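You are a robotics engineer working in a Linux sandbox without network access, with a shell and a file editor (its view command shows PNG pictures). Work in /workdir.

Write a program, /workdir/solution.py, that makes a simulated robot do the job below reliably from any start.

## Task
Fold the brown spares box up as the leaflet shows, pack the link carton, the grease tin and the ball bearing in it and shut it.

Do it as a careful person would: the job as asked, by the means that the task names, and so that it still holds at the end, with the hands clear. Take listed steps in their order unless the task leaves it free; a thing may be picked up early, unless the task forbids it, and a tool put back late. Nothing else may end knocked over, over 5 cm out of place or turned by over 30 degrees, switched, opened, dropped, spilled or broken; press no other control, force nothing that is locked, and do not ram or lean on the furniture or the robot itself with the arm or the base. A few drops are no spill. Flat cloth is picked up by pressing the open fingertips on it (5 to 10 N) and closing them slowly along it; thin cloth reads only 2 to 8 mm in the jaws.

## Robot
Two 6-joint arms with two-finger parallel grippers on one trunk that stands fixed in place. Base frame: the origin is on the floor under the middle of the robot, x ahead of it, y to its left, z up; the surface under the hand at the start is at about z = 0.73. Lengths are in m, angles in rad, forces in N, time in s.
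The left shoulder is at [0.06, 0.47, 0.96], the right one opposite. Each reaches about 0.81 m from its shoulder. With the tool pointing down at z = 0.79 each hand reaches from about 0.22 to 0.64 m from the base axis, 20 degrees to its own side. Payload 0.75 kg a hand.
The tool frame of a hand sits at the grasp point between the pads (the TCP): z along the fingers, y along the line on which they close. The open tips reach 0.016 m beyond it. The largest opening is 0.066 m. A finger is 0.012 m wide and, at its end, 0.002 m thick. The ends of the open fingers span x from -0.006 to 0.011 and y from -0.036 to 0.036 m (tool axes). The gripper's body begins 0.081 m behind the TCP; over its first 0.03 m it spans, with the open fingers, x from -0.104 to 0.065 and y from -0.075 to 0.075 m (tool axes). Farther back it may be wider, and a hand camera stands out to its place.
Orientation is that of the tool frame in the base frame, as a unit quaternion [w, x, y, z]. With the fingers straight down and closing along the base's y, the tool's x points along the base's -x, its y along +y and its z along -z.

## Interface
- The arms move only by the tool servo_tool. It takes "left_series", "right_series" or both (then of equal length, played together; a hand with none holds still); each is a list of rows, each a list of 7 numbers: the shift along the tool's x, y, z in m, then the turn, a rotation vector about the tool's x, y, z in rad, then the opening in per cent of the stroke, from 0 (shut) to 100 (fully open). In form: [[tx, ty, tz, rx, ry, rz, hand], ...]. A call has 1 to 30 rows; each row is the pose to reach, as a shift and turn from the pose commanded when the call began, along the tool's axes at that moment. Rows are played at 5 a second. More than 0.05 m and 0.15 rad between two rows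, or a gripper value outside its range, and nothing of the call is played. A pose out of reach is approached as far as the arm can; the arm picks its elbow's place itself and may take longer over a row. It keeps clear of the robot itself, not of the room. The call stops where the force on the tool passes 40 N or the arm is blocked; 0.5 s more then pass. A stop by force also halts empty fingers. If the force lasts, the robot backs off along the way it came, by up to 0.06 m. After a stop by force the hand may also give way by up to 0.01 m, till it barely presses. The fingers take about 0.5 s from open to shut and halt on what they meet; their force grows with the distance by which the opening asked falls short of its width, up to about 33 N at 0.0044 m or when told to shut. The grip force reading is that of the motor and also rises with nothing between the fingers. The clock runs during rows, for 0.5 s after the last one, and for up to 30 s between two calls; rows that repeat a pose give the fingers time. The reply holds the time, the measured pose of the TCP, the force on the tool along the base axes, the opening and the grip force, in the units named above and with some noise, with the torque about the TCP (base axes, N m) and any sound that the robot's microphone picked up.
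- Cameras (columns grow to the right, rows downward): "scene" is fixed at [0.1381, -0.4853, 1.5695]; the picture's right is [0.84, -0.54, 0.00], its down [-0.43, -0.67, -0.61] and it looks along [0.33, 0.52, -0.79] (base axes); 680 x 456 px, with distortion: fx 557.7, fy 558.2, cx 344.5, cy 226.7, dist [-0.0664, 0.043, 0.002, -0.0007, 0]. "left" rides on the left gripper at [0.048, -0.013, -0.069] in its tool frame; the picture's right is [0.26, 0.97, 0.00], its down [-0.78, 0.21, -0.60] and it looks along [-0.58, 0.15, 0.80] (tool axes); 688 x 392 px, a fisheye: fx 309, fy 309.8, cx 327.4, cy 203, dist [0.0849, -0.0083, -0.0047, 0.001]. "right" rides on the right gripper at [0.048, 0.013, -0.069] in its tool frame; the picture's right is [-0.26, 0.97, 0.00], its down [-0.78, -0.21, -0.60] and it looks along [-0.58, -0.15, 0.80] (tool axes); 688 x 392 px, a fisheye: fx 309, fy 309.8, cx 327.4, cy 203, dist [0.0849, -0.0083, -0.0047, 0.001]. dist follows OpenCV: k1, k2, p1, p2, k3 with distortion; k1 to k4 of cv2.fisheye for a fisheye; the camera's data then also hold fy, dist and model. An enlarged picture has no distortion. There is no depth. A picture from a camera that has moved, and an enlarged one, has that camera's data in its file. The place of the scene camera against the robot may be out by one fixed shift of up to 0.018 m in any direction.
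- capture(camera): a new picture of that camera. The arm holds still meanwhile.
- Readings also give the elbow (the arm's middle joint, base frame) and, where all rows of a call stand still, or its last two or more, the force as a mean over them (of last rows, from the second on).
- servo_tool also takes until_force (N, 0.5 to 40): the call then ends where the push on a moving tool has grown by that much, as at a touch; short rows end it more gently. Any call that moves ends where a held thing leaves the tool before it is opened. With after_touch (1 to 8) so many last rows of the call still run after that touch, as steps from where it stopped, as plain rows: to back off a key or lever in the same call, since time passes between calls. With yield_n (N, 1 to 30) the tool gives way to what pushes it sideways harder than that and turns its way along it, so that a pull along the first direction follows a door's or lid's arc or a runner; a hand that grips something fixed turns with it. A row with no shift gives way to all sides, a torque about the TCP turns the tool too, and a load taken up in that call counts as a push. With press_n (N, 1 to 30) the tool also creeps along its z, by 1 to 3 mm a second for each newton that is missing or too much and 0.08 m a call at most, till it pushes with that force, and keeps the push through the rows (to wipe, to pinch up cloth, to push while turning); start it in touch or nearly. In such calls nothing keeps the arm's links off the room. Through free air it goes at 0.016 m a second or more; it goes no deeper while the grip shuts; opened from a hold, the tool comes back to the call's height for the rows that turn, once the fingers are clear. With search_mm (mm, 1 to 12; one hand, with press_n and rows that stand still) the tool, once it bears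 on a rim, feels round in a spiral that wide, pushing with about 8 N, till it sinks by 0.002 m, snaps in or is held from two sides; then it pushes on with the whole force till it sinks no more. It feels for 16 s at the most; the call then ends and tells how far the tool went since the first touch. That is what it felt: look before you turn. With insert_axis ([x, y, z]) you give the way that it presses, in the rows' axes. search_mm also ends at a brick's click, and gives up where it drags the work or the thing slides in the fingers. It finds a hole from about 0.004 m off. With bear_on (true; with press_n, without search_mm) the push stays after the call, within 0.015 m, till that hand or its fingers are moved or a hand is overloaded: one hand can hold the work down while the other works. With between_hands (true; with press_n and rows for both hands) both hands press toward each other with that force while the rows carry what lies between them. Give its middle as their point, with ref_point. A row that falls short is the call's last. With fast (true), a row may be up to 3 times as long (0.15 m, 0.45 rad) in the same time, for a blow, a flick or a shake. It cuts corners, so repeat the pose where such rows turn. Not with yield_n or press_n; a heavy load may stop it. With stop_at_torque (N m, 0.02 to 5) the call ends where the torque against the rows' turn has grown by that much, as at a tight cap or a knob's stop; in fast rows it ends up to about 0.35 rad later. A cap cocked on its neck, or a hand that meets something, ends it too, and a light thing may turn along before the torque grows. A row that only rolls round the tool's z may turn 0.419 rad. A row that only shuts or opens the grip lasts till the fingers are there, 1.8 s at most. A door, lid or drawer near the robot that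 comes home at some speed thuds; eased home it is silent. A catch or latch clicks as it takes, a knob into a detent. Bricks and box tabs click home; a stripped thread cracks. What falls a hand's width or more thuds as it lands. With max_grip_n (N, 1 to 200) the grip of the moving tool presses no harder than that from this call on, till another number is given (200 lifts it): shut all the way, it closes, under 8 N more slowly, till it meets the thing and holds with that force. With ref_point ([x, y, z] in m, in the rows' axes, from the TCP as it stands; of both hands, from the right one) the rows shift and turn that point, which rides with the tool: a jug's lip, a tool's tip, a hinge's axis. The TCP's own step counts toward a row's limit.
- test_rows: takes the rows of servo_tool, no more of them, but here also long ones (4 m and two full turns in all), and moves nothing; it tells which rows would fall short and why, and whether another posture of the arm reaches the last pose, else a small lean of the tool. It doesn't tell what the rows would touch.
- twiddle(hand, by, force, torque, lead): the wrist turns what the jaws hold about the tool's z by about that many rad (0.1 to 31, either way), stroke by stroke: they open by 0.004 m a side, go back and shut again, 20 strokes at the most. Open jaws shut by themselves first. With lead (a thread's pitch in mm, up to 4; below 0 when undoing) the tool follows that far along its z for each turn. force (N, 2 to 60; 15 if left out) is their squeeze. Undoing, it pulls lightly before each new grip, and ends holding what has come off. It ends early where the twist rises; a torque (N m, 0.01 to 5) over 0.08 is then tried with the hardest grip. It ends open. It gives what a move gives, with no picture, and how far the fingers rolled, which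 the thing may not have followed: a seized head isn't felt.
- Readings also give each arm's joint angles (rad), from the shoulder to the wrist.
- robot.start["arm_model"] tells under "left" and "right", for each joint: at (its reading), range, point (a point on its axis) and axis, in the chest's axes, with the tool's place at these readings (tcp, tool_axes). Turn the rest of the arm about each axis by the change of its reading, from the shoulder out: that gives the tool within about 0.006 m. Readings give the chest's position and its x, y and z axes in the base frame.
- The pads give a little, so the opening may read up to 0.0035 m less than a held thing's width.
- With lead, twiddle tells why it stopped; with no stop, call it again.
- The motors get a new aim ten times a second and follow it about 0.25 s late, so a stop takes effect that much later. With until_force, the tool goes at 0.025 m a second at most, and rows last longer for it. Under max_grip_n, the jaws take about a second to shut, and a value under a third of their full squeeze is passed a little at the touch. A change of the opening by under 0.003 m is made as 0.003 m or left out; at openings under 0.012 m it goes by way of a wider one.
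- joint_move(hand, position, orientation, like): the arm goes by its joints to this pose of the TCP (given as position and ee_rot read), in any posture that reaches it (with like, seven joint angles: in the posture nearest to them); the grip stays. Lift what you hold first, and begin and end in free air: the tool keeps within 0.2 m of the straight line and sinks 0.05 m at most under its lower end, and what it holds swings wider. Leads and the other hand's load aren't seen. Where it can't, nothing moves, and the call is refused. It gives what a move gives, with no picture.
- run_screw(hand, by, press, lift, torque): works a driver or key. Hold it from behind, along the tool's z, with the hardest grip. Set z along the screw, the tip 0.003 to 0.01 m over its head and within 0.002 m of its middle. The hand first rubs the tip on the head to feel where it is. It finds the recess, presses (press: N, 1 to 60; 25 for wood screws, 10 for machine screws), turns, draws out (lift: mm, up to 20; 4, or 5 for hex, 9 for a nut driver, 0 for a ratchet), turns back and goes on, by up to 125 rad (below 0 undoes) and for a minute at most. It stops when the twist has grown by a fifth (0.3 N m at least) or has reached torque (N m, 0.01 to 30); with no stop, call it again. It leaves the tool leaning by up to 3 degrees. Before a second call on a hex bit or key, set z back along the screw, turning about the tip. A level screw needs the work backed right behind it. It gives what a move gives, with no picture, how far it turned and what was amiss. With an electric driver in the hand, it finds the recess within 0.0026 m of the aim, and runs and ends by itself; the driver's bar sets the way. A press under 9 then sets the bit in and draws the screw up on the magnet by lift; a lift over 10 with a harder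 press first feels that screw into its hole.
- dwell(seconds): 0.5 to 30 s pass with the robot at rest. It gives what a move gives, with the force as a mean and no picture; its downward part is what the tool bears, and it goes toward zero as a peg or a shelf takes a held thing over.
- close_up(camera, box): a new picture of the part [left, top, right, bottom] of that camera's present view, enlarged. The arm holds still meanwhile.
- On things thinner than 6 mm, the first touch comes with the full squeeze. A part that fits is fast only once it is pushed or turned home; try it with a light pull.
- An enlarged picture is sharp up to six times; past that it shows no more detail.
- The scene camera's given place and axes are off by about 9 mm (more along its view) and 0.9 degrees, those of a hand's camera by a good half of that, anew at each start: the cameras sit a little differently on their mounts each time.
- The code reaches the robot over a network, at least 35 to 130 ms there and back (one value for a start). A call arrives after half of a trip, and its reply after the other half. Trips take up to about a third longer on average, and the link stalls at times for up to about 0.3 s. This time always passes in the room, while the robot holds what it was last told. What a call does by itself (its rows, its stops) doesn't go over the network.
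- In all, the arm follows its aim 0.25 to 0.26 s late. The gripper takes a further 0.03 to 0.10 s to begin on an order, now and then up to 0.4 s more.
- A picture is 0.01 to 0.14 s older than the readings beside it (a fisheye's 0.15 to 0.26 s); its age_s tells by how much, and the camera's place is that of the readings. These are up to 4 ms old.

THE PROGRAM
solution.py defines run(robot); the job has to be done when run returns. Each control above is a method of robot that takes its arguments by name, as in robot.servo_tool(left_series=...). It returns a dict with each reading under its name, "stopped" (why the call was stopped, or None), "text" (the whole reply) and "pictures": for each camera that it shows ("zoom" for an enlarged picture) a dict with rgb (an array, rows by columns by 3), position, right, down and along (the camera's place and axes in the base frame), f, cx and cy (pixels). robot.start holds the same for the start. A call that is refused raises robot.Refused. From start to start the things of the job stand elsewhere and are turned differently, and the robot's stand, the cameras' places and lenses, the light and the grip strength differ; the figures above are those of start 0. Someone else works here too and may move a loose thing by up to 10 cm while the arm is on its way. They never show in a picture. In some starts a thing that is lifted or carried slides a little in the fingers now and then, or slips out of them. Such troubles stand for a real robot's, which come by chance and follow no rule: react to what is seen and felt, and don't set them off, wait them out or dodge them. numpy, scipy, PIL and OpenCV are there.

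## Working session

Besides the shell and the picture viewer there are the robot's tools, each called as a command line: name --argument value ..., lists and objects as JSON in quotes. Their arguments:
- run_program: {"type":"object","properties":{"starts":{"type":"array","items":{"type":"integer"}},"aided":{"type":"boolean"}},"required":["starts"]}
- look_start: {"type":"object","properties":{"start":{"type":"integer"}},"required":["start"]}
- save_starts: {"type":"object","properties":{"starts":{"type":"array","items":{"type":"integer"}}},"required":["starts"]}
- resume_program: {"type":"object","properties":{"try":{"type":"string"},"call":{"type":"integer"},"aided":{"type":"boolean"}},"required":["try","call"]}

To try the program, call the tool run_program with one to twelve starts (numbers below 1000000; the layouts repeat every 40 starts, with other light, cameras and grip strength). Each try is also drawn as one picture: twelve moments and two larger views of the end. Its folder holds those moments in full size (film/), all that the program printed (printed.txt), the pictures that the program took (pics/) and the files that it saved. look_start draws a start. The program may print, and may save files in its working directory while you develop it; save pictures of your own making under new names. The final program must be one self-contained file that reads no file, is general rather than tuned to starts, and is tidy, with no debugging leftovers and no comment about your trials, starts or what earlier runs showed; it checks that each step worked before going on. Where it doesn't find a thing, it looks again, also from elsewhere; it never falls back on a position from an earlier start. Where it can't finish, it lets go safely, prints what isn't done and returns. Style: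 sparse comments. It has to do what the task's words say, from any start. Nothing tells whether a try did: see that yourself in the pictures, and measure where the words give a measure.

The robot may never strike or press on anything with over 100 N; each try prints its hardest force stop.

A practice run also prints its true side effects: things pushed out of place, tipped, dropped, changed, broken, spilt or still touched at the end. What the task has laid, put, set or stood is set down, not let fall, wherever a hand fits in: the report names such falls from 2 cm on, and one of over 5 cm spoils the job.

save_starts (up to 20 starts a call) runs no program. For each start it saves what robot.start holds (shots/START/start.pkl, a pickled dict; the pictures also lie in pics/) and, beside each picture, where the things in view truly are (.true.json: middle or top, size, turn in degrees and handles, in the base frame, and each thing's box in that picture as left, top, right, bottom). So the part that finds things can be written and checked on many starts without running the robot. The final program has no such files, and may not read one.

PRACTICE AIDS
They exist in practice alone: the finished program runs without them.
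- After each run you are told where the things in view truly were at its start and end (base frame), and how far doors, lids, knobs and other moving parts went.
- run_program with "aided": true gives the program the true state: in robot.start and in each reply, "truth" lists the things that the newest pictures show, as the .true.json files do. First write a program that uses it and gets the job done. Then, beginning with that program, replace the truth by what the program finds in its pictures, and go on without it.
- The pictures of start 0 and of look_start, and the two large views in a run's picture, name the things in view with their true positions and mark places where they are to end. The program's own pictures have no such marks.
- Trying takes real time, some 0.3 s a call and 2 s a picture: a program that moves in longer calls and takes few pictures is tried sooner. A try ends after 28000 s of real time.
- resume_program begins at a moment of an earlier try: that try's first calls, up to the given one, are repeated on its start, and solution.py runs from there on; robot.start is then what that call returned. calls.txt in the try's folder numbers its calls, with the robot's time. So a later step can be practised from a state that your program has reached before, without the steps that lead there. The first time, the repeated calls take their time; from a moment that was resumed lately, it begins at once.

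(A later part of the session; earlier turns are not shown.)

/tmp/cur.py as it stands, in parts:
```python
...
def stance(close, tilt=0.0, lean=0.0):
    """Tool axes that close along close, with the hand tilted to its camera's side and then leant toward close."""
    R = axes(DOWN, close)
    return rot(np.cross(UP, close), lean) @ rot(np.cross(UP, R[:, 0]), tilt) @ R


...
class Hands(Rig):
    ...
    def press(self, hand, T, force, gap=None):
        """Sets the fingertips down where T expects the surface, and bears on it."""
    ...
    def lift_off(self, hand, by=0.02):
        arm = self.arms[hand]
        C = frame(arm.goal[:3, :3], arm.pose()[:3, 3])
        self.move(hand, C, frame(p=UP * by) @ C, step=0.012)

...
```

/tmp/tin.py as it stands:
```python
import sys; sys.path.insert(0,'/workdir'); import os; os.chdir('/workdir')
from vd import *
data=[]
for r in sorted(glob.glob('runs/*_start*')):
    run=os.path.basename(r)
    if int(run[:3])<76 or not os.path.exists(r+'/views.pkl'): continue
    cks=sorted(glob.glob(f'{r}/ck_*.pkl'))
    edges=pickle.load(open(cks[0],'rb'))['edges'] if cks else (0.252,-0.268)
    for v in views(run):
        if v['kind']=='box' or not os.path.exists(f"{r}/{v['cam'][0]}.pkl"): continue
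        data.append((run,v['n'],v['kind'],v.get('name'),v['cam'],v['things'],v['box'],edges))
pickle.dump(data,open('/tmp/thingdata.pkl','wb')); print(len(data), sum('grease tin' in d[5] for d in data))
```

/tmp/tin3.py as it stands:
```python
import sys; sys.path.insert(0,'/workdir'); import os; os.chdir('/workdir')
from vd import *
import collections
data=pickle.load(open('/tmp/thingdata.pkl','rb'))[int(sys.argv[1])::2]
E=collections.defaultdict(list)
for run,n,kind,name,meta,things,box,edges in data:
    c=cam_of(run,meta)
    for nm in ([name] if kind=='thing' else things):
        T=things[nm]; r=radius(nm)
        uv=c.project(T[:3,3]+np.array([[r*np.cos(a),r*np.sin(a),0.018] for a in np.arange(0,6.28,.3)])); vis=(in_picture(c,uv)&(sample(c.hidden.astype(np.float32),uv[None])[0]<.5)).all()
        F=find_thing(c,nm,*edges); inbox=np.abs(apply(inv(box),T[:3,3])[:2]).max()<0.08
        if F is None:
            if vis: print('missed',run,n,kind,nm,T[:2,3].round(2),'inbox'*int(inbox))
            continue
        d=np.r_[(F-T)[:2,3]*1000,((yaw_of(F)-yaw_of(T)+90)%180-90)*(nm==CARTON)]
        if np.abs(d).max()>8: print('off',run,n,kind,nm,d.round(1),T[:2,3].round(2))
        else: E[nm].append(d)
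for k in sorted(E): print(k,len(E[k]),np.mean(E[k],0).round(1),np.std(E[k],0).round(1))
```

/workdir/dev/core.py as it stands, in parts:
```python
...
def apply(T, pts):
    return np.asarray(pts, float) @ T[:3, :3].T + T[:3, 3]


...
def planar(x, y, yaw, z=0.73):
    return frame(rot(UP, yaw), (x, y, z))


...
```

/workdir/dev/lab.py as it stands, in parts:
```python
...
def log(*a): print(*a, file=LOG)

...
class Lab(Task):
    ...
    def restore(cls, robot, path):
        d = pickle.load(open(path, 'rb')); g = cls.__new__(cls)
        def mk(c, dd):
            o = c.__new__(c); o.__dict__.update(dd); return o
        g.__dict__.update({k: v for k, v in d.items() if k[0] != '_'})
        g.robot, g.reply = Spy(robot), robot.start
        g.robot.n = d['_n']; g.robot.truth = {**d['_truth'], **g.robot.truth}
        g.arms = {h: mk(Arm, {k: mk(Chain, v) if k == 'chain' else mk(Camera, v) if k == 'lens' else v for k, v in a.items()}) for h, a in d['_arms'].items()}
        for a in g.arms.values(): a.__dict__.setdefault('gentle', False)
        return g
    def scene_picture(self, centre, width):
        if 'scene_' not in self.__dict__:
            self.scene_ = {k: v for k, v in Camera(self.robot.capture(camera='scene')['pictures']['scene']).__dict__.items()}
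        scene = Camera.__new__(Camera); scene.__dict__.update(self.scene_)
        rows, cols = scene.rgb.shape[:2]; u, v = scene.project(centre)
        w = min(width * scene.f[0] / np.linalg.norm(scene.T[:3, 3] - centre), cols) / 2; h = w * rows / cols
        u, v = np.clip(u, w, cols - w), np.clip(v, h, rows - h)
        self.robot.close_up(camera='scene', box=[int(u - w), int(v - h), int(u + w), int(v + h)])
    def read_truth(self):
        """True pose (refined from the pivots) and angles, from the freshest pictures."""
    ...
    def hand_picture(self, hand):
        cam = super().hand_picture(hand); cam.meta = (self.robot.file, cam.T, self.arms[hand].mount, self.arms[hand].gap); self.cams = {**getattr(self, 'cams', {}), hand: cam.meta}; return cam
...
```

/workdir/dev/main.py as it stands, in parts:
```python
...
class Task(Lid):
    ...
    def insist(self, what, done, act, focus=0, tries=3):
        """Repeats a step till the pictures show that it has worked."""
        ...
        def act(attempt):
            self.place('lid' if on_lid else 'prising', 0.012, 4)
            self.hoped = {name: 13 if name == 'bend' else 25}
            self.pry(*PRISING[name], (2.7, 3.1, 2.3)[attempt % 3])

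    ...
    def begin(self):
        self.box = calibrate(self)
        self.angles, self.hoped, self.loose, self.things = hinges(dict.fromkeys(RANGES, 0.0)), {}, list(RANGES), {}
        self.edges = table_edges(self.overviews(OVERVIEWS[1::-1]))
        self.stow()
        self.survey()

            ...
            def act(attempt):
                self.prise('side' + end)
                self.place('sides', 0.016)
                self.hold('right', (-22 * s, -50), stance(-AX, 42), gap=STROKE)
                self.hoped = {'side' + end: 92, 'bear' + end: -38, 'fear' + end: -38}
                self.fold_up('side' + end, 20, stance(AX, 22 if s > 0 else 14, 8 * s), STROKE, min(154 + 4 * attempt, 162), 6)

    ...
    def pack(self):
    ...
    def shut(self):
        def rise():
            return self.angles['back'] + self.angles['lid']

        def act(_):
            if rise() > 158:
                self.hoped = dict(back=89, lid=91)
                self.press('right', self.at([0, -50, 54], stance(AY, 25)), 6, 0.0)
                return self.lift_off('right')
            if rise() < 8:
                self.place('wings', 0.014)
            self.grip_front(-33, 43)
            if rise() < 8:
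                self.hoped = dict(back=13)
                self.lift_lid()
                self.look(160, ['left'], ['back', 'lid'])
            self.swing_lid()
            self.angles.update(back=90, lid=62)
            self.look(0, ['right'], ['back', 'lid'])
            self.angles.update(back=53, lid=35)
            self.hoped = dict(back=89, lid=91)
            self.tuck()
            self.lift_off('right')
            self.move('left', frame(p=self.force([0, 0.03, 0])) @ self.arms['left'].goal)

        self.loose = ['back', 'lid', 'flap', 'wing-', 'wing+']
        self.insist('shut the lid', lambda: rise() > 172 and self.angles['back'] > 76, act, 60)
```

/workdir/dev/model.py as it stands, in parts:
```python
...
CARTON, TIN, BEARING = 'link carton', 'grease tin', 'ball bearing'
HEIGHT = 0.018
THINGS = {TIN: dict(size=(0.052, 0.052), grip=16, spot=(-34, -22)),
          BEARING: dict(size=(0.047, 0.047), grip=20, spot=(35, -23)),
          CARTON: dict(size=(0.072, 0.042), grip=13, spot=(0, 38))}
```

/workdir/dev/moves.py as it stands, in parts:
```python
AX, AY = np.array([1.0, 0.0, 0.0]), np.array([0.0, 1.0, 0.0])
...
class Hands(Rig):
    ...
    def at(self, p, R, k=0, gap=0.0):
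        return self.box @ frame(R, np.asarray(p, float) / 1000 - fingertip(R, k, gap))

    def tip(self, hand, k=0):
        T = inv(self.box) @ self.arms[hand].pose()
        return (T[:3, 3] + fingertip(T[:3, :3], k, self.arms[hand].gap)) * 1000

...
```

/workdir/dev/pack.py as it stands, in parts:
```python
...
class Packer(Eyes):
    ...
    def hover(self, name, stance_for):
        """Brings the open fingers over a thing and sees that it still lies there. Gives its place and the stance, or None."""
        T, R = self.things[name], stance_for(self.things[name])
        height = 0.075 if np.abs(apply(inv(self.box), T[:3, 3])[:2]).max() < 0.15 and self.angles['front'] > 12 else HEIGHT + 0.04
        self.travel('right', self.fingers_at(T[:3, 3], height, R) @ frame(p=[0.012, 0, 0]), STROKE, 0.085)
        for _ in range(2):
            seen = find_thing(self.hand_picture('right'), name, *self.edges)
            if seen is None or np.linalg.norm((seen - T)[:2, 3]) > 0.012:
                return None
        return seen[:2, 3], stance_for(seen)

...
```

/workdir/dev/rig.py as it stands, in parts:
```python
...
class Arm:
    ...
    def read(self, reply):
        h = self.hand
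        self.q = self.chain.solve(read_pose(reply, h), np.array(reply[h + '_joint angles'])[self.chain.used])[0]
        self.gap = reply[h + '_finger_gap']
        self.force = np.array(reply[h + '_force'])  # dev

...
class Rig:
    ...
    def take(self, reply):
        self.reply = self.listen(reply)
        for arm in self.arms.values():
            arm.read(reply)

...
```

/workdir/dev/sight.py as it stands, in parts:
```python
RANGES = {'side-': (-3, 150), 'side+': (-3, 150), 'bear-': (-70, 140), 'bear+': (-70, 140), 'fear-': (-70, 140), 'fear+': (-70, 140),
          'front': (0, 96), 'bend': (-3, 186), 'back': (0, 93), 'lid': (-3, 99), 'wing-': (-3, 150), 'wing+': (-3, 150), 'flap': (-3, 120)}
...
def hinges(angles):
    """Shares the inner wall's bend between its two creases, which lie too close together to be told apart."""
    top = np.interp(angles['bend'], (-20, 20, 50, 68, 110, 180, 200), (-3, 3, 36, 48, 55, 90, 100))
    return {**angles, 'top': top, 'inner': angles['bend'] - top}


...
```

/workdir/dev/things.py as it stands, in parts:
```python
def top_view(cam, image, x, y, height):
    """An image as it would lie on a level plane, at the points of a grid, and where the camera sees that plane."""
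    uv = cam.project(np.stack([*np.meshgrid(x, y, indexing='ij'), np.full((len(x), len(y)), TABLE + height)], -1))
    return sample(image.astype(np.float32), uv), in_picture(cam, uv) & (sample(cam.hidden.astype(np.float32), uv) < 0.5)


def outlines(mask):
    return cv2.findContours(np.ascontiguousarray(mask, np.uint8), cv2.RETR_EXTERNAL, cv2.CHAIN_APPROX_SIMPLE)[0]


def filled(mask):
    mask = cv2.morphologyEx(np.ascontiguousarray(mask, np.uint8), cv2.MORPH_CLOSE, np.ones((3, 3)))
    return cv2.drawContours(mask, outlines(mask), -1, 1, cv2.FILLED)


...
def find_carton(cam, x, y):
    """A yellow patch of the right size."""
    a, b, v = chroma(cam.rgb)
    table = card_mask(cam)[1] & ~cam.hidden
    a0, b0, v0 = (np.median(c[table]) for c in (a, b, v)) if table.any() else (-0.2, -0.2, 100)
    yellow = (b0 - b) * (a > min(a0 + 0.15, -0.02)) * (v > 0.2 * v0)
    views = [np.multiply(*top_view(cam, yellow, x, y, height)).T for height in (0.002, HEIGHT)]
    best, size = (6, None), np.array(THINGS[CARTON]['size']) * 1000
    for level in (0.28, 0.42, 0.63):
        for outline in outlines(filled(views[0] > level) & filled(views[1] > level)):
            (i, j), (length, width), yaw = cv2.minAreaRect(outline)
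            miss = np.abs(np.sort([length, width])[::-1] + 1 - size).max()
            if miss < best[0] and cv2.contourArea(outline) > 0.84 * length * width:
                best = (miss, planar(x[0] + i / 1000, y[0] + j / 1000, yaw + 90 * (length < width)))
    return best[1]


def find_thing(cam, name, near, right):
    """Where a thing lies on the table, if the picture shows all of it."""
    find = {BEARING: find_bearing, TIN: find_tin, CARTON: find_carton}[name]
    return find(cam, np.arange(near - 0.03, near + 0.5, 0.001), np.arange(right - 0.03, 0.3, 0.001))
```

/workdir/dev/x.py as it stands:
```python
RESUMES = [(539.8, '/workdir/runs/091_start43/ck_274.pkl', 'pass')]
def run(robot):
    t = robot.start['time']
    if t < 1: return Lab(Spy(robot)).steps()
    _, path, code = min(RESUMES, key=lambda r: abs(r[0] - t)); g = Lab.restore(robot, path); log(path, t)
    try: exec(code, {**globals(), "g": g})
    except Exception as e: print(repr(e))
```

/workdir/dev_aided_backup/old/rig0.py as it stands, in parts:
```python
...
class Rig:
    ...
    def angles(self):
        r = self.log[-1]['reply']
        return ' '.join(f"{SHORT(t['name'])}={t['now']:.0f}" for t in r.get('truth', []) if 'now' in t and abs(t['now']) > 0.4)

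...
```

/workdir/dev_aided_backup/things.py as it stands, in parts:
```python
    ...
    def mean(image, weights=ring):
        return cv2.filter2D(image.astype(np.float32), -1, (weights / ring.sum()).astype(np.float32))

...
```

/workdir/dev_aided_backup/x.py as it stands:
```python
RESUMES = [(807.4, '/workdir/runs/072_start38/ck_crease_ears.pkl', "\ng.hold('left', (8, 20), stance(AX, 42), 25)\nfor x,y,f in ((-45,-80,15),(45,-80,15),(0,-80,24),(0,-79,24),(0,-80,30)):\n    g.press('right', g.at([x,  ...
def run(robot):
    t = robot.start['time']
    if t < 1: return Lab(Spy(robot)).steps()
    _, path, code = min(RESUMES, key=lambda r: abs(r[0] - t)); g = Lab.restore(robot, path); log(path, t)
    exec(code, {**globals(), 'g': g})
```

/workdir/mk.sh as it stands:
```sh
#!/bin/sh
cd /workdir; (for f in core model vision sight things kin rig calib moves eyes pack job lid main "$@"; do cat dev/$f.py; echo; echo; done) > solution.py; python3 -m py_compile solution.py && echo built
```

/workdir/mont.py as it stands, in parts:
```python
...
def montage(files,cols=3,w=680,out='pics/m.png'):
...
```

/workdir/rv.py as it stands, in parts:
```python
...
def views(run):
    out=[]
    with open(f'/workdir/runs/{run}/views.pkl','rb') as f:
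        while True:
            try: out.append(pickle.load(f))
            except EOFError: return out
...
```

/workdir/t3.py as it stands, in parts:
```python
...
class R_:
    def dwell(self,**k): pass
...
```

```bash
cd /workdir; ls runs/100_start58/*.png | tail -6; python3 - <<'E'
import cv2,glob,numpy as np
ims=[]
for s in (58,62):
    f=sorted(glob.glob(f'/workdir/runs/100_start{s}/v*_zoom.png'))[-1]; r=sorted(glob.glob(f'/workdir/runs/100_start{s}/v*_right.png'))[-1]
    a=cv2.imread(f); b=cv2.imread(r); h,w=a.shape[:2]
    ims.append(np.hstack([cv2.resize(a[h//5:h*4//5,w//5:w*4//5],(585,392)),b]))
cv2.imwrite('/workdir/pics/m.png',np.vstack(ims))
E
```

```text
runs/100_start58/v0701_zoom.png
runs/100_start58/v0703_zoom.png
runs/100_start58/v0705_zoom.png
runs/100_start58/v0708_zoom.png
runs/100_start58/v0712_left.png
runs/100_start58/v0713_right.png
```

View /workdir/pics/m.png

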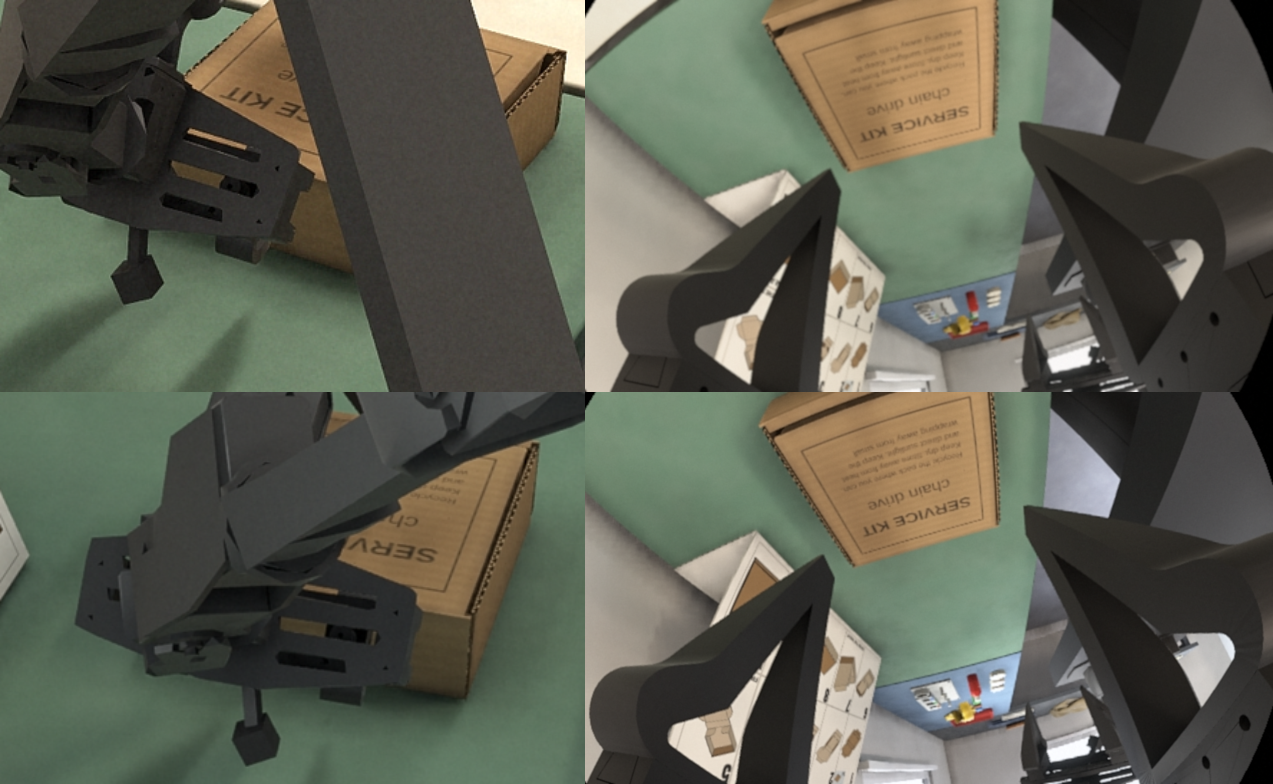

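```bash
cd /workdir; for s in 51 52 53 55 58 59 61 62; do echo "== $s $(grep -A12 'fold the flap up #' runs/100_start$s/log.txt | grep -o 'look.*' | head -1 | cut -c1-120) $(grep -o 'top=[0-9]*' runs/100_start$s/log.txt | tail -1)"; done; grep -A22 "shut the lid" runs/100_start58/log.txt | cut -c1-170; tail -3 runs/100_start58/calls.txt | cut -c1-150; ls runs/100_start58/ck*; cat mkx.py
```

```text
== 51 look (0.408 -0.124 -2) | flap=68 | off -2 2 0.1 top=90
== 52 look (0.413 -0.125 2) | flap=66 | off -3 2 -0.4 top=92
== 53 look (0.413 -0.122 1) | flap=66 | off -2 2 -0.2 top=87
== 55 look (0.406 -0.127 -0) POSE [ 1.5 -3.2] -0.2 | flap=67 | off -1 2 0.2 top=92
== 58 look (0.410 -0.123 -1) | flap=66 | off -2 0 -0.4 top=83
== 59 look (0.411 -0.128 2) | flap=65 | off -2 1 -0.3 top=89
== 61 look (0.410 -0.124 0) | flap=68 | off -2 1 -0.5 top=89
== 62 look (0.411 -0.124 1) | flap=66 | off -0 1 -0.0 top=90
[670 1346s] shut the lid #0
[679 1368s]   peek lifted tip [ -0.1 203.4 195.8] F [-3.6  5.9 -2.8] gap 2 | flap=47 lid=12 | off -2 -12 0.2
[684 1375s]     fit 0.97
[684 1375s]   look (0.407 -0.123 -1) | flap=66 | off -2 -1 0.1
[687 1386s]   peek 122 tip [ -4.8  31.5 143.5] F [-2.8  3.7  0.1] gap 40 | back=91 lid=30 | off 2 -1 -1.0
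[693 1398s]     fit 0.91
[693 1398s]   look (0.415 -0.130 -2) WRONG back:96/90 lid:57/63 | lid=63 | off 2 -2 -0.7
[696 1405s]   peek engaged tip [  0.1 -58.2 104.6] F [ 3.2  2.5 -1.1] gap 44 | lid=66 | off -3 -0 -0.2
[699 1409s]   peek behind tip [ 2.5 92.4 36.4] F [-2.2  2.9  1. ] gap 50 |  | off -3 -1 -0.2
[701 1411s]   peek short -0.9 tip [  0.  -68.4  81.8] F [ 1.  -2.5  1.8] gap 29 | flap=115 lid=71 | off -3 -2 -0.0
[703 1413s]   peek tuck tip [ -0.5 -73.4  58.1] F [ 1.7 -1.9  2.3] gap 32 | flap=110 lid=79 | off -3 -3 -0.0
[705 1417s]   peek shut tip [ -2.7 -48.6  51.6] F [-2.4 -2.   2.2] gap 38 | flap=90 lid=90 | off -3 -4 -0.3
[714 1436s]     fit 0.95
[714 1436s]   look (0.415 -0.135 -3) WRONG flap:108/89 wing-:109/95 POSE [ 3.1 -1.7] -0.1 | back=87 bear-=90 | off -3 -4 -0.3
[714 1436s] === checkpoint end
712 1432.0 s capture
713 1432.1 s capture
714 1435.5 s servo_tool
runs/100_start58/ck_101.pkl
runs/100_start58/ck_124.pkl
runs/100_start58/ck_140.pkl
runs/100_start58/ck_158.pkl
runs/100_start58/ck_174.pkl
runs/100_start58/ck_187.pkl
runs/100_start58/ck_205.pkl
runs/100_start58/ck_225.pkl
runs/100_start58/ck_247.pkl
runs/100_start58/ck_261.pkl
runs/100_start58/ck_283.pkl
runs/100_start58/ck_301.pkl
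runs/100_start58/ck_318.pkl
runs/100_start58/ck_339.pkl
runs/100_start58/ck_399.pkl
runs/100_start58/ck_422.pkl
runs/100_start58/ck_430.pkl
runs/100_start58/ck_453.pkl
runs/100_start58/ck_475.pkl
runs/100_start58/ck_505.pkl
runs/100_start58/ck_532.pkl
runs/100_start58/ck_549.pkl
runs/100_start58/ck_567.pkl
runs/100_start58/ck_583.pkl
runs/100_start58/ck_599.pkl
runs/100_start58/ck_613.pkl
runs/100_start58/ck_633.pkl
runs/100_start58/ck_653.pkl
runs/100_start58/ck_670.pkl
runs/100_start58/ck_714.pkl
runs/100_start58/ck_crease_ears.pkl
runs/100_start58/ck_end.pkl
runs/100_start58/ck_fold_ears.pkl
runs/100_start58/ck_fold_front.pkl
runs/100_start58/ck_fold_lid_panels.pkl
runs/100_start58/ck_fold_sides.pkl
runs/100_start58/ck_pack.pkl
runs/100_start58/ck_raise_lid_panels.pkl
runs/100_start58/ck_raise_panels.pkl
runs/100_start58/ck_shut.pkl
"""mkx.py run:checkpoint[:code] ... -> dev/x.py that resumes each; whole runs use steps()."""
import sys,pickle,os,re
rows=[]
for a in sys.argv[1:]:
    run,ck,*code=a.split(':',2); path=f'/workdir/runs/{run}/ck_{ck}.pkl'; n=pickle.load(open(path,'rb'))['_n']
    t=float([l for l in open(f'runs/{run}/calls.txt') if l.split()[0]==str(n)][0].split()[1])
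    rows.append((t,path,code[0] if code else f"g.steps('{ck}')")); print(run,'call',n,'t',t)
open('dev/x.py','w').write(f'''RESUMES = {rows!r}
def run(robot):
    t = robot.start['time']
    if t < 1: return Lab(Spy(robot)).steps()
    _, path, code = min(RESUMES, key=lambda r: abs(r[0] - t)); g = Lab.restore(robot, path); log(path, t)
    try: exec(code, {{**globals(), "g": g}})
    except Exception as e: print(repr(e))
''')
os.system('./mk.sh lab x')
```

```bash
cd /workdir; cat > /tmp/e58.py <<'E'
def show(tag):
    g.robot.fresh = {}; g.scene_picture(apply(g.box, [0, 0, 0.03]), 0.3); A = g.read_truth()[1]
    log(tag, {k: round(A[k], 1) for k in ('back', 'lid', 'flap', 'front', 'top', 'inner', 'wing-', 'wing+')}, g.tip('right').round(1), g.arms['right'].force)
show('before')
for y, f, w in ((-60, 6, 0), (-60, 12, 3), (40, 10, 3)):
    g.press('right', g.at([0, y, 54], stance(AY, 25)), f, 0.0)
    w and g.take(g.robot.dwell(seconds=w))
    show(f'pressed {y} {f}')
    g.lift_off('right'); show('lifted')
    g.take(g.robot.dwell(seconds=10)); show('10 s')
E
python3 mkx.py "100_start58:end:exec(open('/tmp/e58.py').read(), {**globals()})"; python3 - <<'E'
s=open('/workdir/dev/x.py').read()
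s=s.replace('''"exec(open('/tmp/e58.py').read(), {**globals()})"''',repr(open('/tmp/e58.py').read()))
open('/workdir/dev/x.py','w').write(s)
E
./mk.sh lab x; head -c 300 dev/x.py
```

```text
built
100_start58 call 714 t 1435.5
built
RESUMES = [(1435.5, '/workdir/runs/100_start58/ck_end.pkl', "def show(tag):\n    g.robot.fresh = {}; g.scene_picture(apply(g.box, [0, 0, 0.03]), 0.3); A = g.read_truth()[1]\n    log(tag, {k: round(A[k], 1) for k in ('back', 'lid', 'flap', 'front', 'top', 'inner', 'wing-', 'wing+')}, g.tip('right').r
```

resume_program --try "100_start58" --call 714 --aided true

```text
start 58: the program ran to its end; ended at 1496 s after 31 calls; force stops 0; side effects: none; picture: runs/102_start58/film.png
truly, at the start (base frame, m): brown spares box middle [0.366, 0.147, 0.731], turned -10.0 degrees; link carton middle [0.454, -0.145, 0.739], turned 63.0 degrees; brown spares box inside top [0.366, 0.149, 0.733], turned -10.0 degrees; grease tin middle [0.568, -0.135, 0.739], turned -21.0 degrees; ball bearing middle [0.345, -0.091, 0.739], turned -4.0 degrees; brown spares box back wall middle [0.386, 0.257, 0.731], turned to -0.0 degrees (shut 90.0, open 0.0); brown spares box left side middle [0.261, 0.166, 0.731], turned to -0.0 degrees (shut 90.0, open 0.0); brown spares box right side middle [0.471, 0.128, 0.731], turned to -0.0 degrees (shut 90.0, open 0.0); brown spares box left back ear middle [0.281, 0.276, 0.731], turned to 0.0 degrees (shut 90.0, open 0.0); brown spares box right back ear middle [0.491, 0.238, 0.731], turned to 0.0 degrees (shut 90.0, open 0.0); brown spares box front wall middle [0.346, 0.037, 0.731], turned to -0.0 degrees (shut 90.0, open 0.0); brown spares box inner wall middle [0.336, -0.018, 0.731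], turned to 0.0 degrees (shut 90.0, open 0.0); brown spares box wall top middle [0.341, 0.009, 0.731], turned to -0.0 degrees (shut 90.0, open 0.0); brown spares box lid middle [0.405, 0.362, 0.731], turned to 0.0 degrees (shut 90.0, open 0.0); brown spares box left front ear middle [0.241, 0.055, 0.731], turned to -0.0 degrees (shut 90.0, open 0.0); brown spares box right front ear middle [0.451, 0.018, 0.731], turned to -0.0 degrees (shut 90.0, open 0.0)
truly, at the end (base frame, m): brown spares box middle [0.411, -0.13, 0.731], turned -2.0 degrees; link carton middle [0.417, -0.093, 0.742], turned -3.0 degrees; brown spares box inside top [0.411, -0.128, 0.733], turned -2.0 degrees; grease tin middle [0.379, -0.151, 0.742], turned -24.0 degrees; ball bearing middle [0.45, -0.152, 0.742], turned -7.0 degrees; brown spares box lid middle [0.412, -0.123, 0.779], turned to 94.0 degrees (shut 90.0, open 0.0); brown spares box back wall middle [0.415, -0.043, 0.757], turned to 87.6 degrees (shut 90.0, open 0.0); brown spares box right back ear middle [0.468, -0.049, 0.757], turned to 89.6 degrees (shut 90.0, open 0.0); brown spares box left back ear middle [0.361, -0.045, 0.757], turned to 89.8 degrees (shut 90.0, open 0.0); brown spares box right lid wing middle [0.487, -0.129, 0.76], turned to 95.8 degrees (shut 90.0, open 0.0); brown spares box left lid wing middle [0.336, -0.123, 0.76], turned to 94.6 degrees (shut 90.0, open 0.0); brown spares box right side middle [0.493, -0.134, 0.757], turned to 89.6 degrees (shut 90.0, open 0.0); brown spares box left side middle [0.33, -0.127, 0.757], turned to 89.6 degrees (shut 90.0, open 0.0); brown spares box wall top middle [0.408, -0.214, 0.782], turned to 81.8 degrees (shut 90.0, open 0.0); brown spares box lid flap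 middle [0.408, -0.205, 0.756], turned to 85.8 degrees (shut 90.0, open 0.0); brown spares box inner wall middle [0.408, -0.21, 0.758], turned to 97.3 degrees (shut 90.0, open 0.0)
truly, parts that move: brown spares box back wall turns from 90 (shut) to 0 (open) degrees: -0 at the start, -0.6 to 90.6 on the way, 87.6 at the end; brown spares box left side turns from 90 (shut) to 0 (open) degrees: -0 at the start, -0 to 157 on the way, 89.6 at the end; brown spares box right side turns from 90 (shut) to 0 (open) degrees: -0 at the start, -0 to 158.6 on the way, 89.6 at the end; brown spares box left back ear turns from 90 (shut) to 0 (open) degrees: 0 at the start, -65.9 to 172 on the way, 89.8 at the end; brown spares box right back ear turns from 90 (shut) to 0 (open) degrees: 0 at the start, -70.9 to 172 on the way, 89.6 at the end; brown spares box front wall turns from 90 (shut) to 0 (open) degrees: -0 at the start, -0.1 to 92.4 on the way, 89.5 at the end; brown spares box inner wall turns from 90 (shut) to 0 (open) degrees: 0 at the start, 0 to 113.2 on the way, 97.3 at the end; brown spares box wall top turns from 90 (shut) to 0 (open) degrees: -0 at the start, -0 to 101.3 on the way, 81.8 at the end
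```

run_program --starts '[56,57]' --aided true

```text
start 56: the program ran to its end; ended at 1457 s after 711 calls; force stops 0; side effects: none; picture: runs/103_start56/film.png
truly, at the start (base frame, m): brown spares box middle [0.376, 0.067, 0.731], turned 18.0 degrees; link carton middle [0.596, -0.121, 0.739], turned -14.0 degrees; brown spares box inside top [0.376, 0.068, 0.733], turned 18.0 degrees; grease tin middle [0.319, -0.192, 0.739], turned 149.0 degrees; ball bearing middle [0.546, -0.204, 0.739], turned -64.0 degrees; brown spares box inner wall middle [0.429, -0.093, 0.731], turned to -0.0 degrees (shut 90.0, open 0.0); brown spares box left front ear middle [0.311, -0.073, 0.731], turned to -0.0 degrees (shut 90.0, open 0.0); wheel fork middle [0.404, -0.389, 0.751], turned -88.0 degrees; brown spares box wall top middle [0.42, -0.066, 0.731], turned to -0.0 degrees (shut 90.0, open 0.0); wheel fork middle [0.274, -0.387, 0.751], turned -92.0 degrees; brown spares box front wall middle [0.411, -0.039, 0.731], turned to -0.0 degrees (shut 90.0, open 0.0); wheel fork middle [0.404, -0.458, 0.751], turned -93.0 degrees; brown spares box left side middle [0.275, 0.033, 0.731], turned to -0.0 degrees (shut 90.0, open 0.0); wheel fork middle [0.274, -0.461, 0.751], turned -87.0 degrees; brown spares box left back ear middle [0.24, 0.139, 0.731], turned to 0.0 degrees (shut 90.0, open 0.0); brown spares box back wall middle [0.341, 0.173, 0.731], turned to -0.0 degrees (shut 90.0, open 0.0)
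truly, at the end (base frame, m): brown spares box middle [0.406, -0.13, 0.731], turned -1.0 degrees; wheel fork middle [0.274, -0.461, 0.751], turned -87.0 degrees; wheel fork middle [0.274, -0.387, 0.751], turned -92.0 degrees; wheel fork middle [0.404, -0.458, 0.751], turned -93.0 degrees; wheel fork middle [0.404, -0.389, 0.751], turned -88.0 degrees; polish bottle middle [0.4, 0.718, 0.77], turned -90.0 degrees; felt wheel middle [0.322, 0.754, 0.739], turned 90.0 degrees; compound bar middle [0.405, 0.789, 0.766], turned -98.0 degrees; brown spares box wall top middle [0.405, -0.213, 0.782], turned to 88.2 degrees (shut 90.0, open 0.0); brown spares box left front ear middle [0.352, -0.212, 0.757], turned to 89.6 degrees (shut 90.0, open 0.0); brown spares box front wall middle [0.405, -0.216, 0.757], turned to 89.4 degrees (shut 90.0, open 0.0); felt wheel middle [0.322, 0.837, 0.739], turned 90.0 degrees; brown spares box lid flap middle [0.405, -0.205, 0.765], turned to 88.3 degrees (shut 90.0, open 0.0); compound bar middle [0.405, 0.857, 0.766], turned -84.0 degrees; skate leaflet middle [0.629, -0.71, 0.863], turned -90.0 degrees
truly, parts that move: brown spares box inner wall turns from 90 (shut) to 0 (open) degrees: -0 at the start, -0 to 110.3 on the way, 91 at the end; brown spares box left front ear turns from 90 (shut) to 0 (open) degrees: -0 at the start, -68.6 to 140.1 on the way, 89.6 at the end; brown spares box wall top turns from 90 (shut) to 0 (open) degrees: -0 at the start, -0 to 103.7 on the way, 88.2 at the end; brown spares box front wall turns from 90 (shut) to 0 (open) degrees: -0 at the start, -0.1 to 92 on the way, 89.4 at the end; brown spares box left side turns from 90 (shut) to 0 (open) degrees: -0 at the start, -0 to 157.8 on the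 way, 89.3 at the end; brown spares box left back ear turns from 90 (shut) to 0 (open) degrees: 0 at the start, -68.6 to 172 on the way, 89.6 at the end; brown spares box back wall turns from 90 (shut) to 0 (open) degrees: -0 at the start, -0.1 to 90.5 on the way, 87.4 at the end; brown spares box lid flap turns from 90 (shut) to 0 (open) degrees: 0 at the start, 0 to 125.3 on the way, 88.3 at the end
done 711 1457

start 57: the program ran to its end; ended at 1058 s after 516 calls; force stops 0; side effects: none; picture: runs/103_start57/film.png
truly, at the start (base frame, m): brown spares box middle [0.445, 0.188, 0.732], turned 2.0 degrees; link carton middle [0.303, -0.053, 0.739], turned 79.0 degrees; brown spares box inside top [0.445, 0.19, 0.733], turned 2.0 degrees; grease tin middle [0.349, -0.168, 0.739], turned -124.0 degrees; ball bearing middle [0.469, -0.109, 0.739], turned 172.0 degrees; brown spares box left side middle [0.339, 0.184, 0.732], turned to 0.0 degrees (shut 90.0, open 0.0); brown spares box left back ear middle [0.335, 0.295, 0.732], turned to 0.0 degrees (shut 90.0, open 0.0); brown spares box inner wall middle [0.451, 0.02, 0.731], turned to 0.0 degrees (shut 90.0, open 0.0); brown spares box back wall middle [0.441, 0.3, 0.732], turned to -0.0 degrees (shut 90.0, open 0.0); brown spares box wall top middle [0.45, 0.048, 0.731], turned to 0.0 degrees (shut 90.0, open 0.0); brown spares box left front ear middle [0.343, 0.072, 0.731], turned to 0.0 degrees (shut 90.0, open 0.0); wheel fork middle [0.404, -0.389, 0.751], turned -88.0 degrees; brown spares box front wall middle [0.449, 0.076, 0.731], turned to 0.0 degrees (shut 90.0, open 0.0); brown spares box left lid wing middle [0.341, 0.406, 0.731], turned to 0.0 degrees (shut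 90.0, open 0.0); wheel fork middle [0.274, -0.387, 0.751], turned -92.0 degrees; brown spares box right side middle [0.552, 0.192, 0.732], turned to -0.0 degrees (shut 90.0, open 0.0)
truly, at the end (base frame, m): brown spares box middle [0.418, 0.092, 0.732], turned 1.0 degrees; link carton middle [0.3, -0.083, 0.739], turned 81.0 degrees; brown spares box inside top [0.418, 0.094, 0.733], turned 1.0 degrees; grease tin middle [0.417, -0.228, 0.739], turned -124.0 degrees; ball bearing middle [0.522, -0.218, 0.739], turned 172.0 degrees; wheel fork middle [0.404, -0.389, 0.751], turned -88.0 degrees; wheel fork middle [0.274, -0.387, 0.751], turned -92.0 degrees; wheel fork middle [0.404, -0.459, 0.751], turned -93.0 degrees; wheel fork middle [0.274, -0.461, 0.751], turned -87.0 degrees; brown spares box lid flap middle [0.413, 0.413, 0.732], turned to 0.1 degrees (shut 90.0, open 0.0); polish bottle middle [0.4, 0.718, 0.77], turned -90.0 degrees; brown spares box left lid wing middle [0.318, 0.312, 0.732], turned to 0.1 degrees (shut 90.0, open 0.0); felt wheel middle [0.322, 0.754, 0.739], turned 90.0 degrees; brown spares box wall top middle [0.419, 0.009, 0.782], turned to 89.6 degrees (shut 90.0, open 0.0); brown spares box lid middle [0.414, 0.311, 0.731], turned to 0.1 degrees (shut 90.0, open 0.0); brown spares box front wall middle [0.419, 0.006, 0.757], turned to 89.4 degrees (shut 90.0, open 0.0)
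truly, parts that move: brown spares box left side turns from 90 (shut) to 0 (open) degrees: 0 at the start, 0 to 157.6 on the way, 89.3 at the end; brown spares box left back ear turns from 90 (shut) to 0 (open) degrees: 0 at the start, -67.9 to 172 on the way, 90.7 at the end; brown spares box inner wall turns from 90 (shut) to 0 (open) degrees: 0 at the start, 0 to 109.8 on the way, 89.6 at the end; brown spares box back wall turns from 90 (shut) to 0 (open) degrees: -0 at the start, -0.2 to -0 on the way, -0.1 at the end; brown spares box wall top turns from 90 (shut) to 0 (open) degrees: 0 at the start, 0 to 104.9 on the way, 89.6 at the end; brown spares box left front ear turns from 90 (shut) to 0 (open) degrees: 0 at the start, -68 to 137.7 on the way, 89.6 at the end; brown spares box front wall turns from 90 (shut) to 0 (open) degrees: 0 at the start, -0.1 to 92.1 on the way, 89.4 at the end; brown spares box left lid wing turns from 90 (shut) to 0 (open) degrees: 0 at the start, 0 to 0.1 on the way, 0.1 at the end
FAILED pack cannot find the link carton
```

```bash
cd /workdir; cat runs/102_start58/log.txt | cut -c1-260; echo; tail -12 runs/103_start56/log.txt | cut -c1-200; echo; head -24 runs/103_start57/log.txt | cut -c1-200; echo ...; tail -12 runs/103_start57/log.txt | cut -c1-200
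```

```text
/workdir/runs/100_start58/ck_end.pkl 1435.5
before {'back': 87.4, 'lid': 90.2, 'flap': 89.0, 'front': 89.5, 'top': 81.8, 'inner': 97.3, 'wing-': 94.7, 'wing+': 96.0} [-130.9 -392.6  255.9] [ 2.2 -0.7 -0.3]
pressed -60 6 {'back': 87.4, 'lid': 93.2, 'flap': 86.7, 'front': 89.5, 'top': 81.8, 'inner': 97.3, 'wing-': 94.6, 'wing+': 95.8} [ -1.7 -61.3  48.7] [0.6 0.8 1.9]
lifted {'back': 87.4, 'lid': 93.5, 'flap': 86.3, 'front': 89.5, 'top': 81.8, 'inner': 97.3, 'wing-': 94.6, 'wing+': 95.8} [ -2.7 -59.3  68.2] [ 0.1 -0.2 -2.1]
10 s {'back': 87.4, 'lid': 93.5, 'flap': 86.3, 'front': 89.5, 'top': 81.8, 'inner': 97.3, 'wing-': 94.6, 'wing+': 95.8} [ -1.7 -57.   70.9] [ 1.1  0.5 -1.8]
pressed -60 12 {'back': 87.4, 'lid': 93.9, 'flap': 86.1, 'front': 89.5, 'top': 81.8, 'inner': 97.3, 'wing-': 94.6, 'wing+': 95.8} [ -4.8 -63.2  45.3] [1.1 1.3 7.5]
lifted {'back': 87.4, 'lid': 94.4, 'flap': 85.5, 'front': 89.5, 'top': 81.8, 'inner': 97.3, 'wing-': 94.6, 'wing+': 95.8} [ -4.6 -63.7  64.8] [-1.3 -0.7 -3.1]
10 s {'back': 87.4, 'lid': 94.4, 'flap': 85.5, 'front': 89.5, 'top': 81.8, 'inner': 97.3, 'wing-': 94.6, 'wing+': 95.8} [ -3.4 -61.7  67.7] [ 1.1  0.  -1.7]
pressed 40 10 {'back': 88.1, 'lid': 94.2, 'flap': 85.6, 'front': 89.5, 'top': 81.8, 'inner': 97.3, 'wing-': 94.6, 'wing+': 95.8} [ 0.5 41.2 49.6] [ 0.6  1.7 10.1]
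lifted {'back': 87.6, 'lid': 94.0, 'flap': 85.8, 'front': 89.5, 'top': 81.8, 'inner': 97.3, 'wing-': 94.6, 'wing+': 95.8} [ 1.5 41.4 70.2] [ 0.5  0.9 -1.9]
10 s {'back': 87.6, 'lid': 94.0, 'flap': 85.8, 'front': 89.5, 'top': 81.8, 'inner': 97.3, 'wing-': 94.6, 'wing+': 95.8} [ 2.4 43.3 73.6] [ 0.   1.4 -1.5]

[682 1396s]   look (0.401 -0.127 -2) POSE [-3.9  0.1] -0.8 | flap=63 | off -0 -0 0.7
[685 1408s]   peek 122 tip [ -0.7  30.  142. ] F [-3.7  5.4  0.8] gap 39 | back=90 lid=32 | off 4 -0 0.6
[690 1419s]     fit 0.90
[690 1419s]   look (0.405 -0.129 -1) WRONG back:95/90 lid:57/62 | lid=62 | off 4 -1 0.4
[693 1426s]   peek engaged tip [ -0.5 -59.7 104. ] F [ 3.5  2.5 -0.3] gap 45 | lid=66 | off -0 0 0.0
[696 1430s]   peek behind tip [-0.4 93.2 36.2] F [-4.2  4.6  2.5] gap 50 |  | off -0 -0 0.1
[698 1433s]   peek short 1.9 tip [ -0.1 -70.4  81.5] F [ 1.  -3.1  2.1] gap 32 | flap=110 lid=72 | off -0 -2 0.5
[700 1435s]   peek tuck tip [ -0.3 -74.4  57.3] F [ 1.1 -2.4  2.2] gap 32 | flap=108 lid=81 | off -0 -3 0.4
[702 1438s]   peek shut tip [ -1.4 -48.   51.8] F [-2.9 -2.5  1.4] gap 38 | flap=90 lid=90 | off -1 -3 0.3
[711 1457s]     fit 0.98
[711 1457s]   look (0.405 -0.135 -1) WRONG flap:112/88 wing-:107/95 | back=87 | off -1 -3 0.2
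[711 1457s] === checkpoint end

[42 75s] edges [ 0.256 -0.26 ] views [('l', 161, 15.7), ('l', 155, 5.1), ('l', 111, 7.4), ('r', 83, 2.6), ('r', 137, 6.4), ('r', 127, 5.3)]
[50 84s]     found after 6 calls
[50 84s] rake grease tin [ 0.349 -0.17 ] [ 0.42 -0.23]
[58 94s]     shove miss [-0.  2.] F [-4.3 -0.6  7.3]
[65 105s]     found after 6 calls
[65 105s] rake link carton [ 0.304 -0.052] [ 0.3  -0.23]
[67 108s] MOVED? link carton from [ 0.304 -0.052] true [0.303, -0.053, 0.739]
[73 119s]     found after 6 calls
[73 119s] rake ball bearing [ 0.468 -0.111] [ 0.53 -0.23]
[81 130s]     shove miss [-3.  8.] F [0.7 1.3 0.6]
[88 141s]     found after 6 calls
[88 141s] rake link carton [ 0.305 -0.051] [ 0.3  -0.23]
[90 144s] MOVED? link carton from [ 0.305 -0.051] true [0.303, -0.053, 0.739]
[102 163s]     found after 12 calls
[102 163s] rake link carton [ 0.304 -0.052] [ 0.3  -0.23]
[104 165s] MOVED? link carton from [ 0.304 -0.052] true [0.303, -0.053, 0.739]
[110 176s]     found after 6 calls
[110 176s] rake link carton [ 0.303 -0.052] [ 0.3  -0.23]
[112 179s] MOVED? link carton from [ 0.303 -0.052] true [0.303, -0.053, 0.739]
[118 189s]     found after 6 calls
[118 189s] rake link carton [ 0.304 -0.051] [ 0.3  -0.23]
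[120 192s] MOVED? link carton from [ 0.304 -0.051] true [0.303, -0.053, 0.739]
[126 203s]     found after 6 calls
[126 203s] rake link carton [ 0.304 -0.052] [ 0.3  -0.23]
...
  TEXT 448 heard: click, click
[451 932s]   peek out tip [-45.9 -68.4  74.5] F [ 2.4  5.  -0.6] gap 24 | inner=98 top=81 | off 3 -0 1.1
[477 971s]     fit 0.89
[477 971s]   look (0.418 0.093 1) WRONG fear-:74/90 fear+:75/90 | inner=89 top=90 | off 3 -1 1.1
[477 971s] === checkpoint crease_ears
[477 971s] crease the back ears #0
[485 1002s]   peek pinched tip [-77.2  41.7  19.9] F [ 1.9 -1.7  0.2] gap 8 | bear-=172 | off 2 -0 -0.4
[490 1011s]   peek pinched tip [79.5 40.  19.1] F [-2.6  1.7  1.1] gap 9 | bear+=172 bear-=91 | off 2 -1 -0.3
[500 1033s]     fit 0.90
[500 1033s]   look (0.418 0.092 1) | bear+=92 | off 2 -0 -0.3
[500 1033s] === checkpoint pack
[516 1058s] FAILED pack: cannot find the link carton
```

```bash
cd /workdir; python3 - <<'E'
def sub(f,a,b,c=1):
    s=open(f).read(); assert a in s,(f,a); open(f,'w').write(s.replace(a,b) if c==0 else s.replace(a,b,c))
sub('dev/main.py','''        def act(_):
            if rise() > 158:
                self.hoped = dict(back=89, lid=91)
                self.press('right', self.at([0, -50, 54], stance(AY, 25)), 6, 0.0)
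                return self.lift_off('right')
''','''        def act(_):
            self.pressed = False
            if rise() > 158:
                self.hoped = dict(back=88, lid=92)
                self.press('right', self.at([0, -55, 54], stance(AY, 25)), 5, 0.0)
                self.pressed = True
                return self.lift_off('right')
''')
sub('dev/main.py','''        self.loose = ['back', 'lid', 'flap', 'wing-', 'wing+']
        self.insist('shut the lid', lambda: rise() > 172 and self.angles['back'] > 76, act, 60)''','''        self.loose, self.pressed = ['back', 'lid', 'flap', 'wing-', 'wing+'], False
        self.insist('shut the lid', lambda: self.pressed and rise() > 172 and self.angles['back'] > 76, act, 60, 6)''')
E
ls runs/103_start57/v0{06,09,10,50,51}*_right.png | xargs -n1 basename | tr '\n' ' '; python3 -c "
from mont import montage
montage([f'runs/103_start57/v0{n}_right.png' for n in ('065','067','090','502','506','512')],3,460)"
```

```text
v0061_right.png v0063_right.png v0065_right.png v0067_right.png v0069_right.png v0090_right.png v0092_right.png v0094_right.png v0096_right.png v0098_right.png v0100_right.png v0102_right.png v0104_right.png v0106_right.png v0108_right.png v0502_right.png v0504_right.png v0506_right.png v0508_right.png v0510_right.png v0512_right.png v0514_right.png v0516_right.png 
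```

View /workdir/pics/m.png

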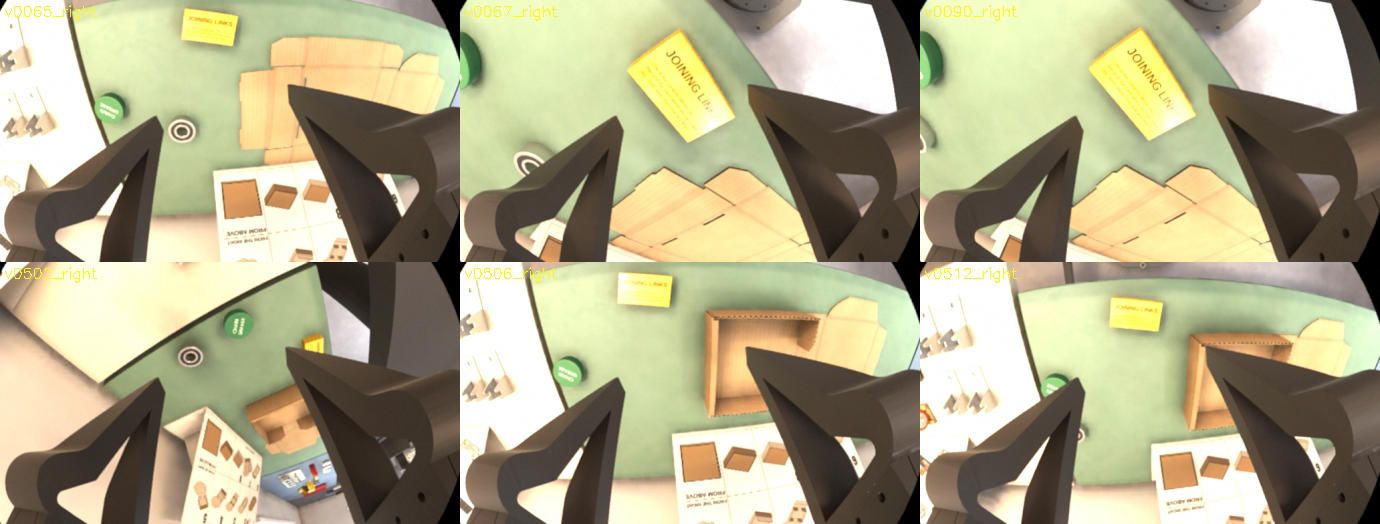

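```bash
cd /workdir; python3 - <<'E'
def sub(f,a,b,c=1):
    s=open(f).read(); assert a in s,(f,a); open(f,'w').write(s.replace(a,b) if c==0 else s.replace(a,b,c))
sub('dev/things.py','''    views = [np.multiply(*top_view(cam, yellow, x, y, height)).T for height in (0.002, HEIGHT)]
    best, size = (6, None), np.array(THINGS[CARTON]['size']) * 1000
    for level in (0.28, 0.42, 0.63):
        for outline in outlines(filled(views[0] > level) & filled(views[1] > level)):
            (i, j), (length, width), yaw = cv2.minAreaRect(outline)
            miss = np.abs(np.sort([length, width])[::-1] + 1 - size).max()
            if miss < best[0] and cv2.contourArea(outline) > 0.84 * length * width:
                best = (miss, planar(x[0] + i / 1000, y[0] + j / 1000, yaw + 90 * (length < width)))
''','''    glare = (a > min(a0 + 0.15, -0.01)) & (v > min(1.3 * v0, 215))
    plain = top_view(cam, yellow > 0.28, x, y, HEIGHT)[0]
    best, size = (6, None), np.array(THINGS[CARTON]['size']) * 1000
    for mask in (yellow > 0.28, yellow > 0.42, yellow > 0.63, (yellow > 0.28) | glare):
        foot, top = (filled(np.multiply(*top_view(cam, mask, x, y, height)).T > 0.5) for height in (0.002, HEIGHT))
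        for outline in outlines(foot & top):
            (i, j), (length, width), yaw = cv2.minAreaRect(outline)
            miss = np.abs(np.sort([length, width])[::-1] + 1 - size).max()
            if miss < best[0] and cv2.contourArea(outline) > 0.84 * length * width and plain[tuple(outline[:, 0].T)].mean() > 0.2:
                best = (miss, planar(x[0] + i / 1000, y[0] + j / 1000, yaw + 90 * (length < width)))
''')
sub('dev/things.py','"""A yellow patch of the right size."""','"""A yellow patch of the right size, perhaps with glare on it."""')
sub('dev/pack.py','''        for _ in range(2):
            seen = find_thing(self.hand_picture('right'), name, *self.edges)
            if seen is None or np.linalg.norm((seen - T)[:2, 3]) > 0.012:
                return None
''','''        confirmed = np.linalg.norm(self.sought.get(name, 0) - T[:2, 3]) < 0.006
        self.sought[name] = T[:2, 3]
        for _ in range(2):
            seen = find_thing(self.hand_picture('right'), name, *self.edges)
            seen = T if seen is None and confirmed else seen
            if seen is None or np.linalg.norm((seen - T)[:2, 3]) > 0.012:
                return None
''')
sub('dev/main.py',"self.angles, self.hoped, self.loose, self.things = hinges(dict.fromkeys(RANGES, 0.0)), {}, list(RANGES), {}","self.angles, self.loose = hinges(dict.fromkeys(RANGES, 0.0)), list(RANGES)\n        self.hoped, self.things, self.sought = {}, {}, {}")
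sub('dev/lab.py',"        for a in g.arms.values(): a.__dict__.setdefault('gentle', False)\n","        g.__dict__.setdefault('sought', {})\n")
E
./mk.sh lab x; python3 /tmp/tin.py; sed -i 's/for nm in (\[name\] if kind==.thing. else things):/for nm in [n_ for n_ in ([name] if kind=="thing" else things) if n_==CARTON or run[:3]=="103"]:/' /tmp/tin3.py; (python3 /tmp/tin3.py 0 > /tmp/t0.txt &  python3 /tmp/tin3.py 1 > /tmp/t1.txt; wait); cat /tmp/t0.txt /tmp/t1.txt
```

```text
built
733 733
missed 091_start45 612 things link carton [ 0.5  -0.15] 
missed 091_start45 616 things link carton [ 0.5  -0.15] 
missed 091_start45 624 things link carton [ 0.5  -0.15] 
missed 091_start45 628 things link carton [ 0.5  -0.15] 
off 091_start48 497 thing link carton [-25.1  -5.5  -1.2] [ 0.37 -0.21]
off 100_start58 62 thing link carton [50.1  2.8  0.8] [ 0.4  -0.15]
ball bearing 23 [-1.9 -0.3  0. ] [0.9 1.3 0. ]
grease tin 22 [-1.4  0.7  0. ] [0.6 0.9 0. ]
link carton 242 [-0.7  0.7  0.1] [2.1 1.5 0.7]
missed 091_start45 626 things link carton [ 0.5  -0.15] 
missed 091_start46 56 things link carton [ 0.49 -0.1 ] 
off 100_start51 70 thing link carton [17.  -8.5 -0.4] [ 0.57 -0.16]
ball bearing 21 [-1.9 -0.6  0. ] [0.8 1.  0. ]
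grease tin 24 [-1.3  0.8  0. ] [1. 1. 0.]
link carton 225 [-0.7  0.6  0.1] [2.3 1.6 0.6]
```

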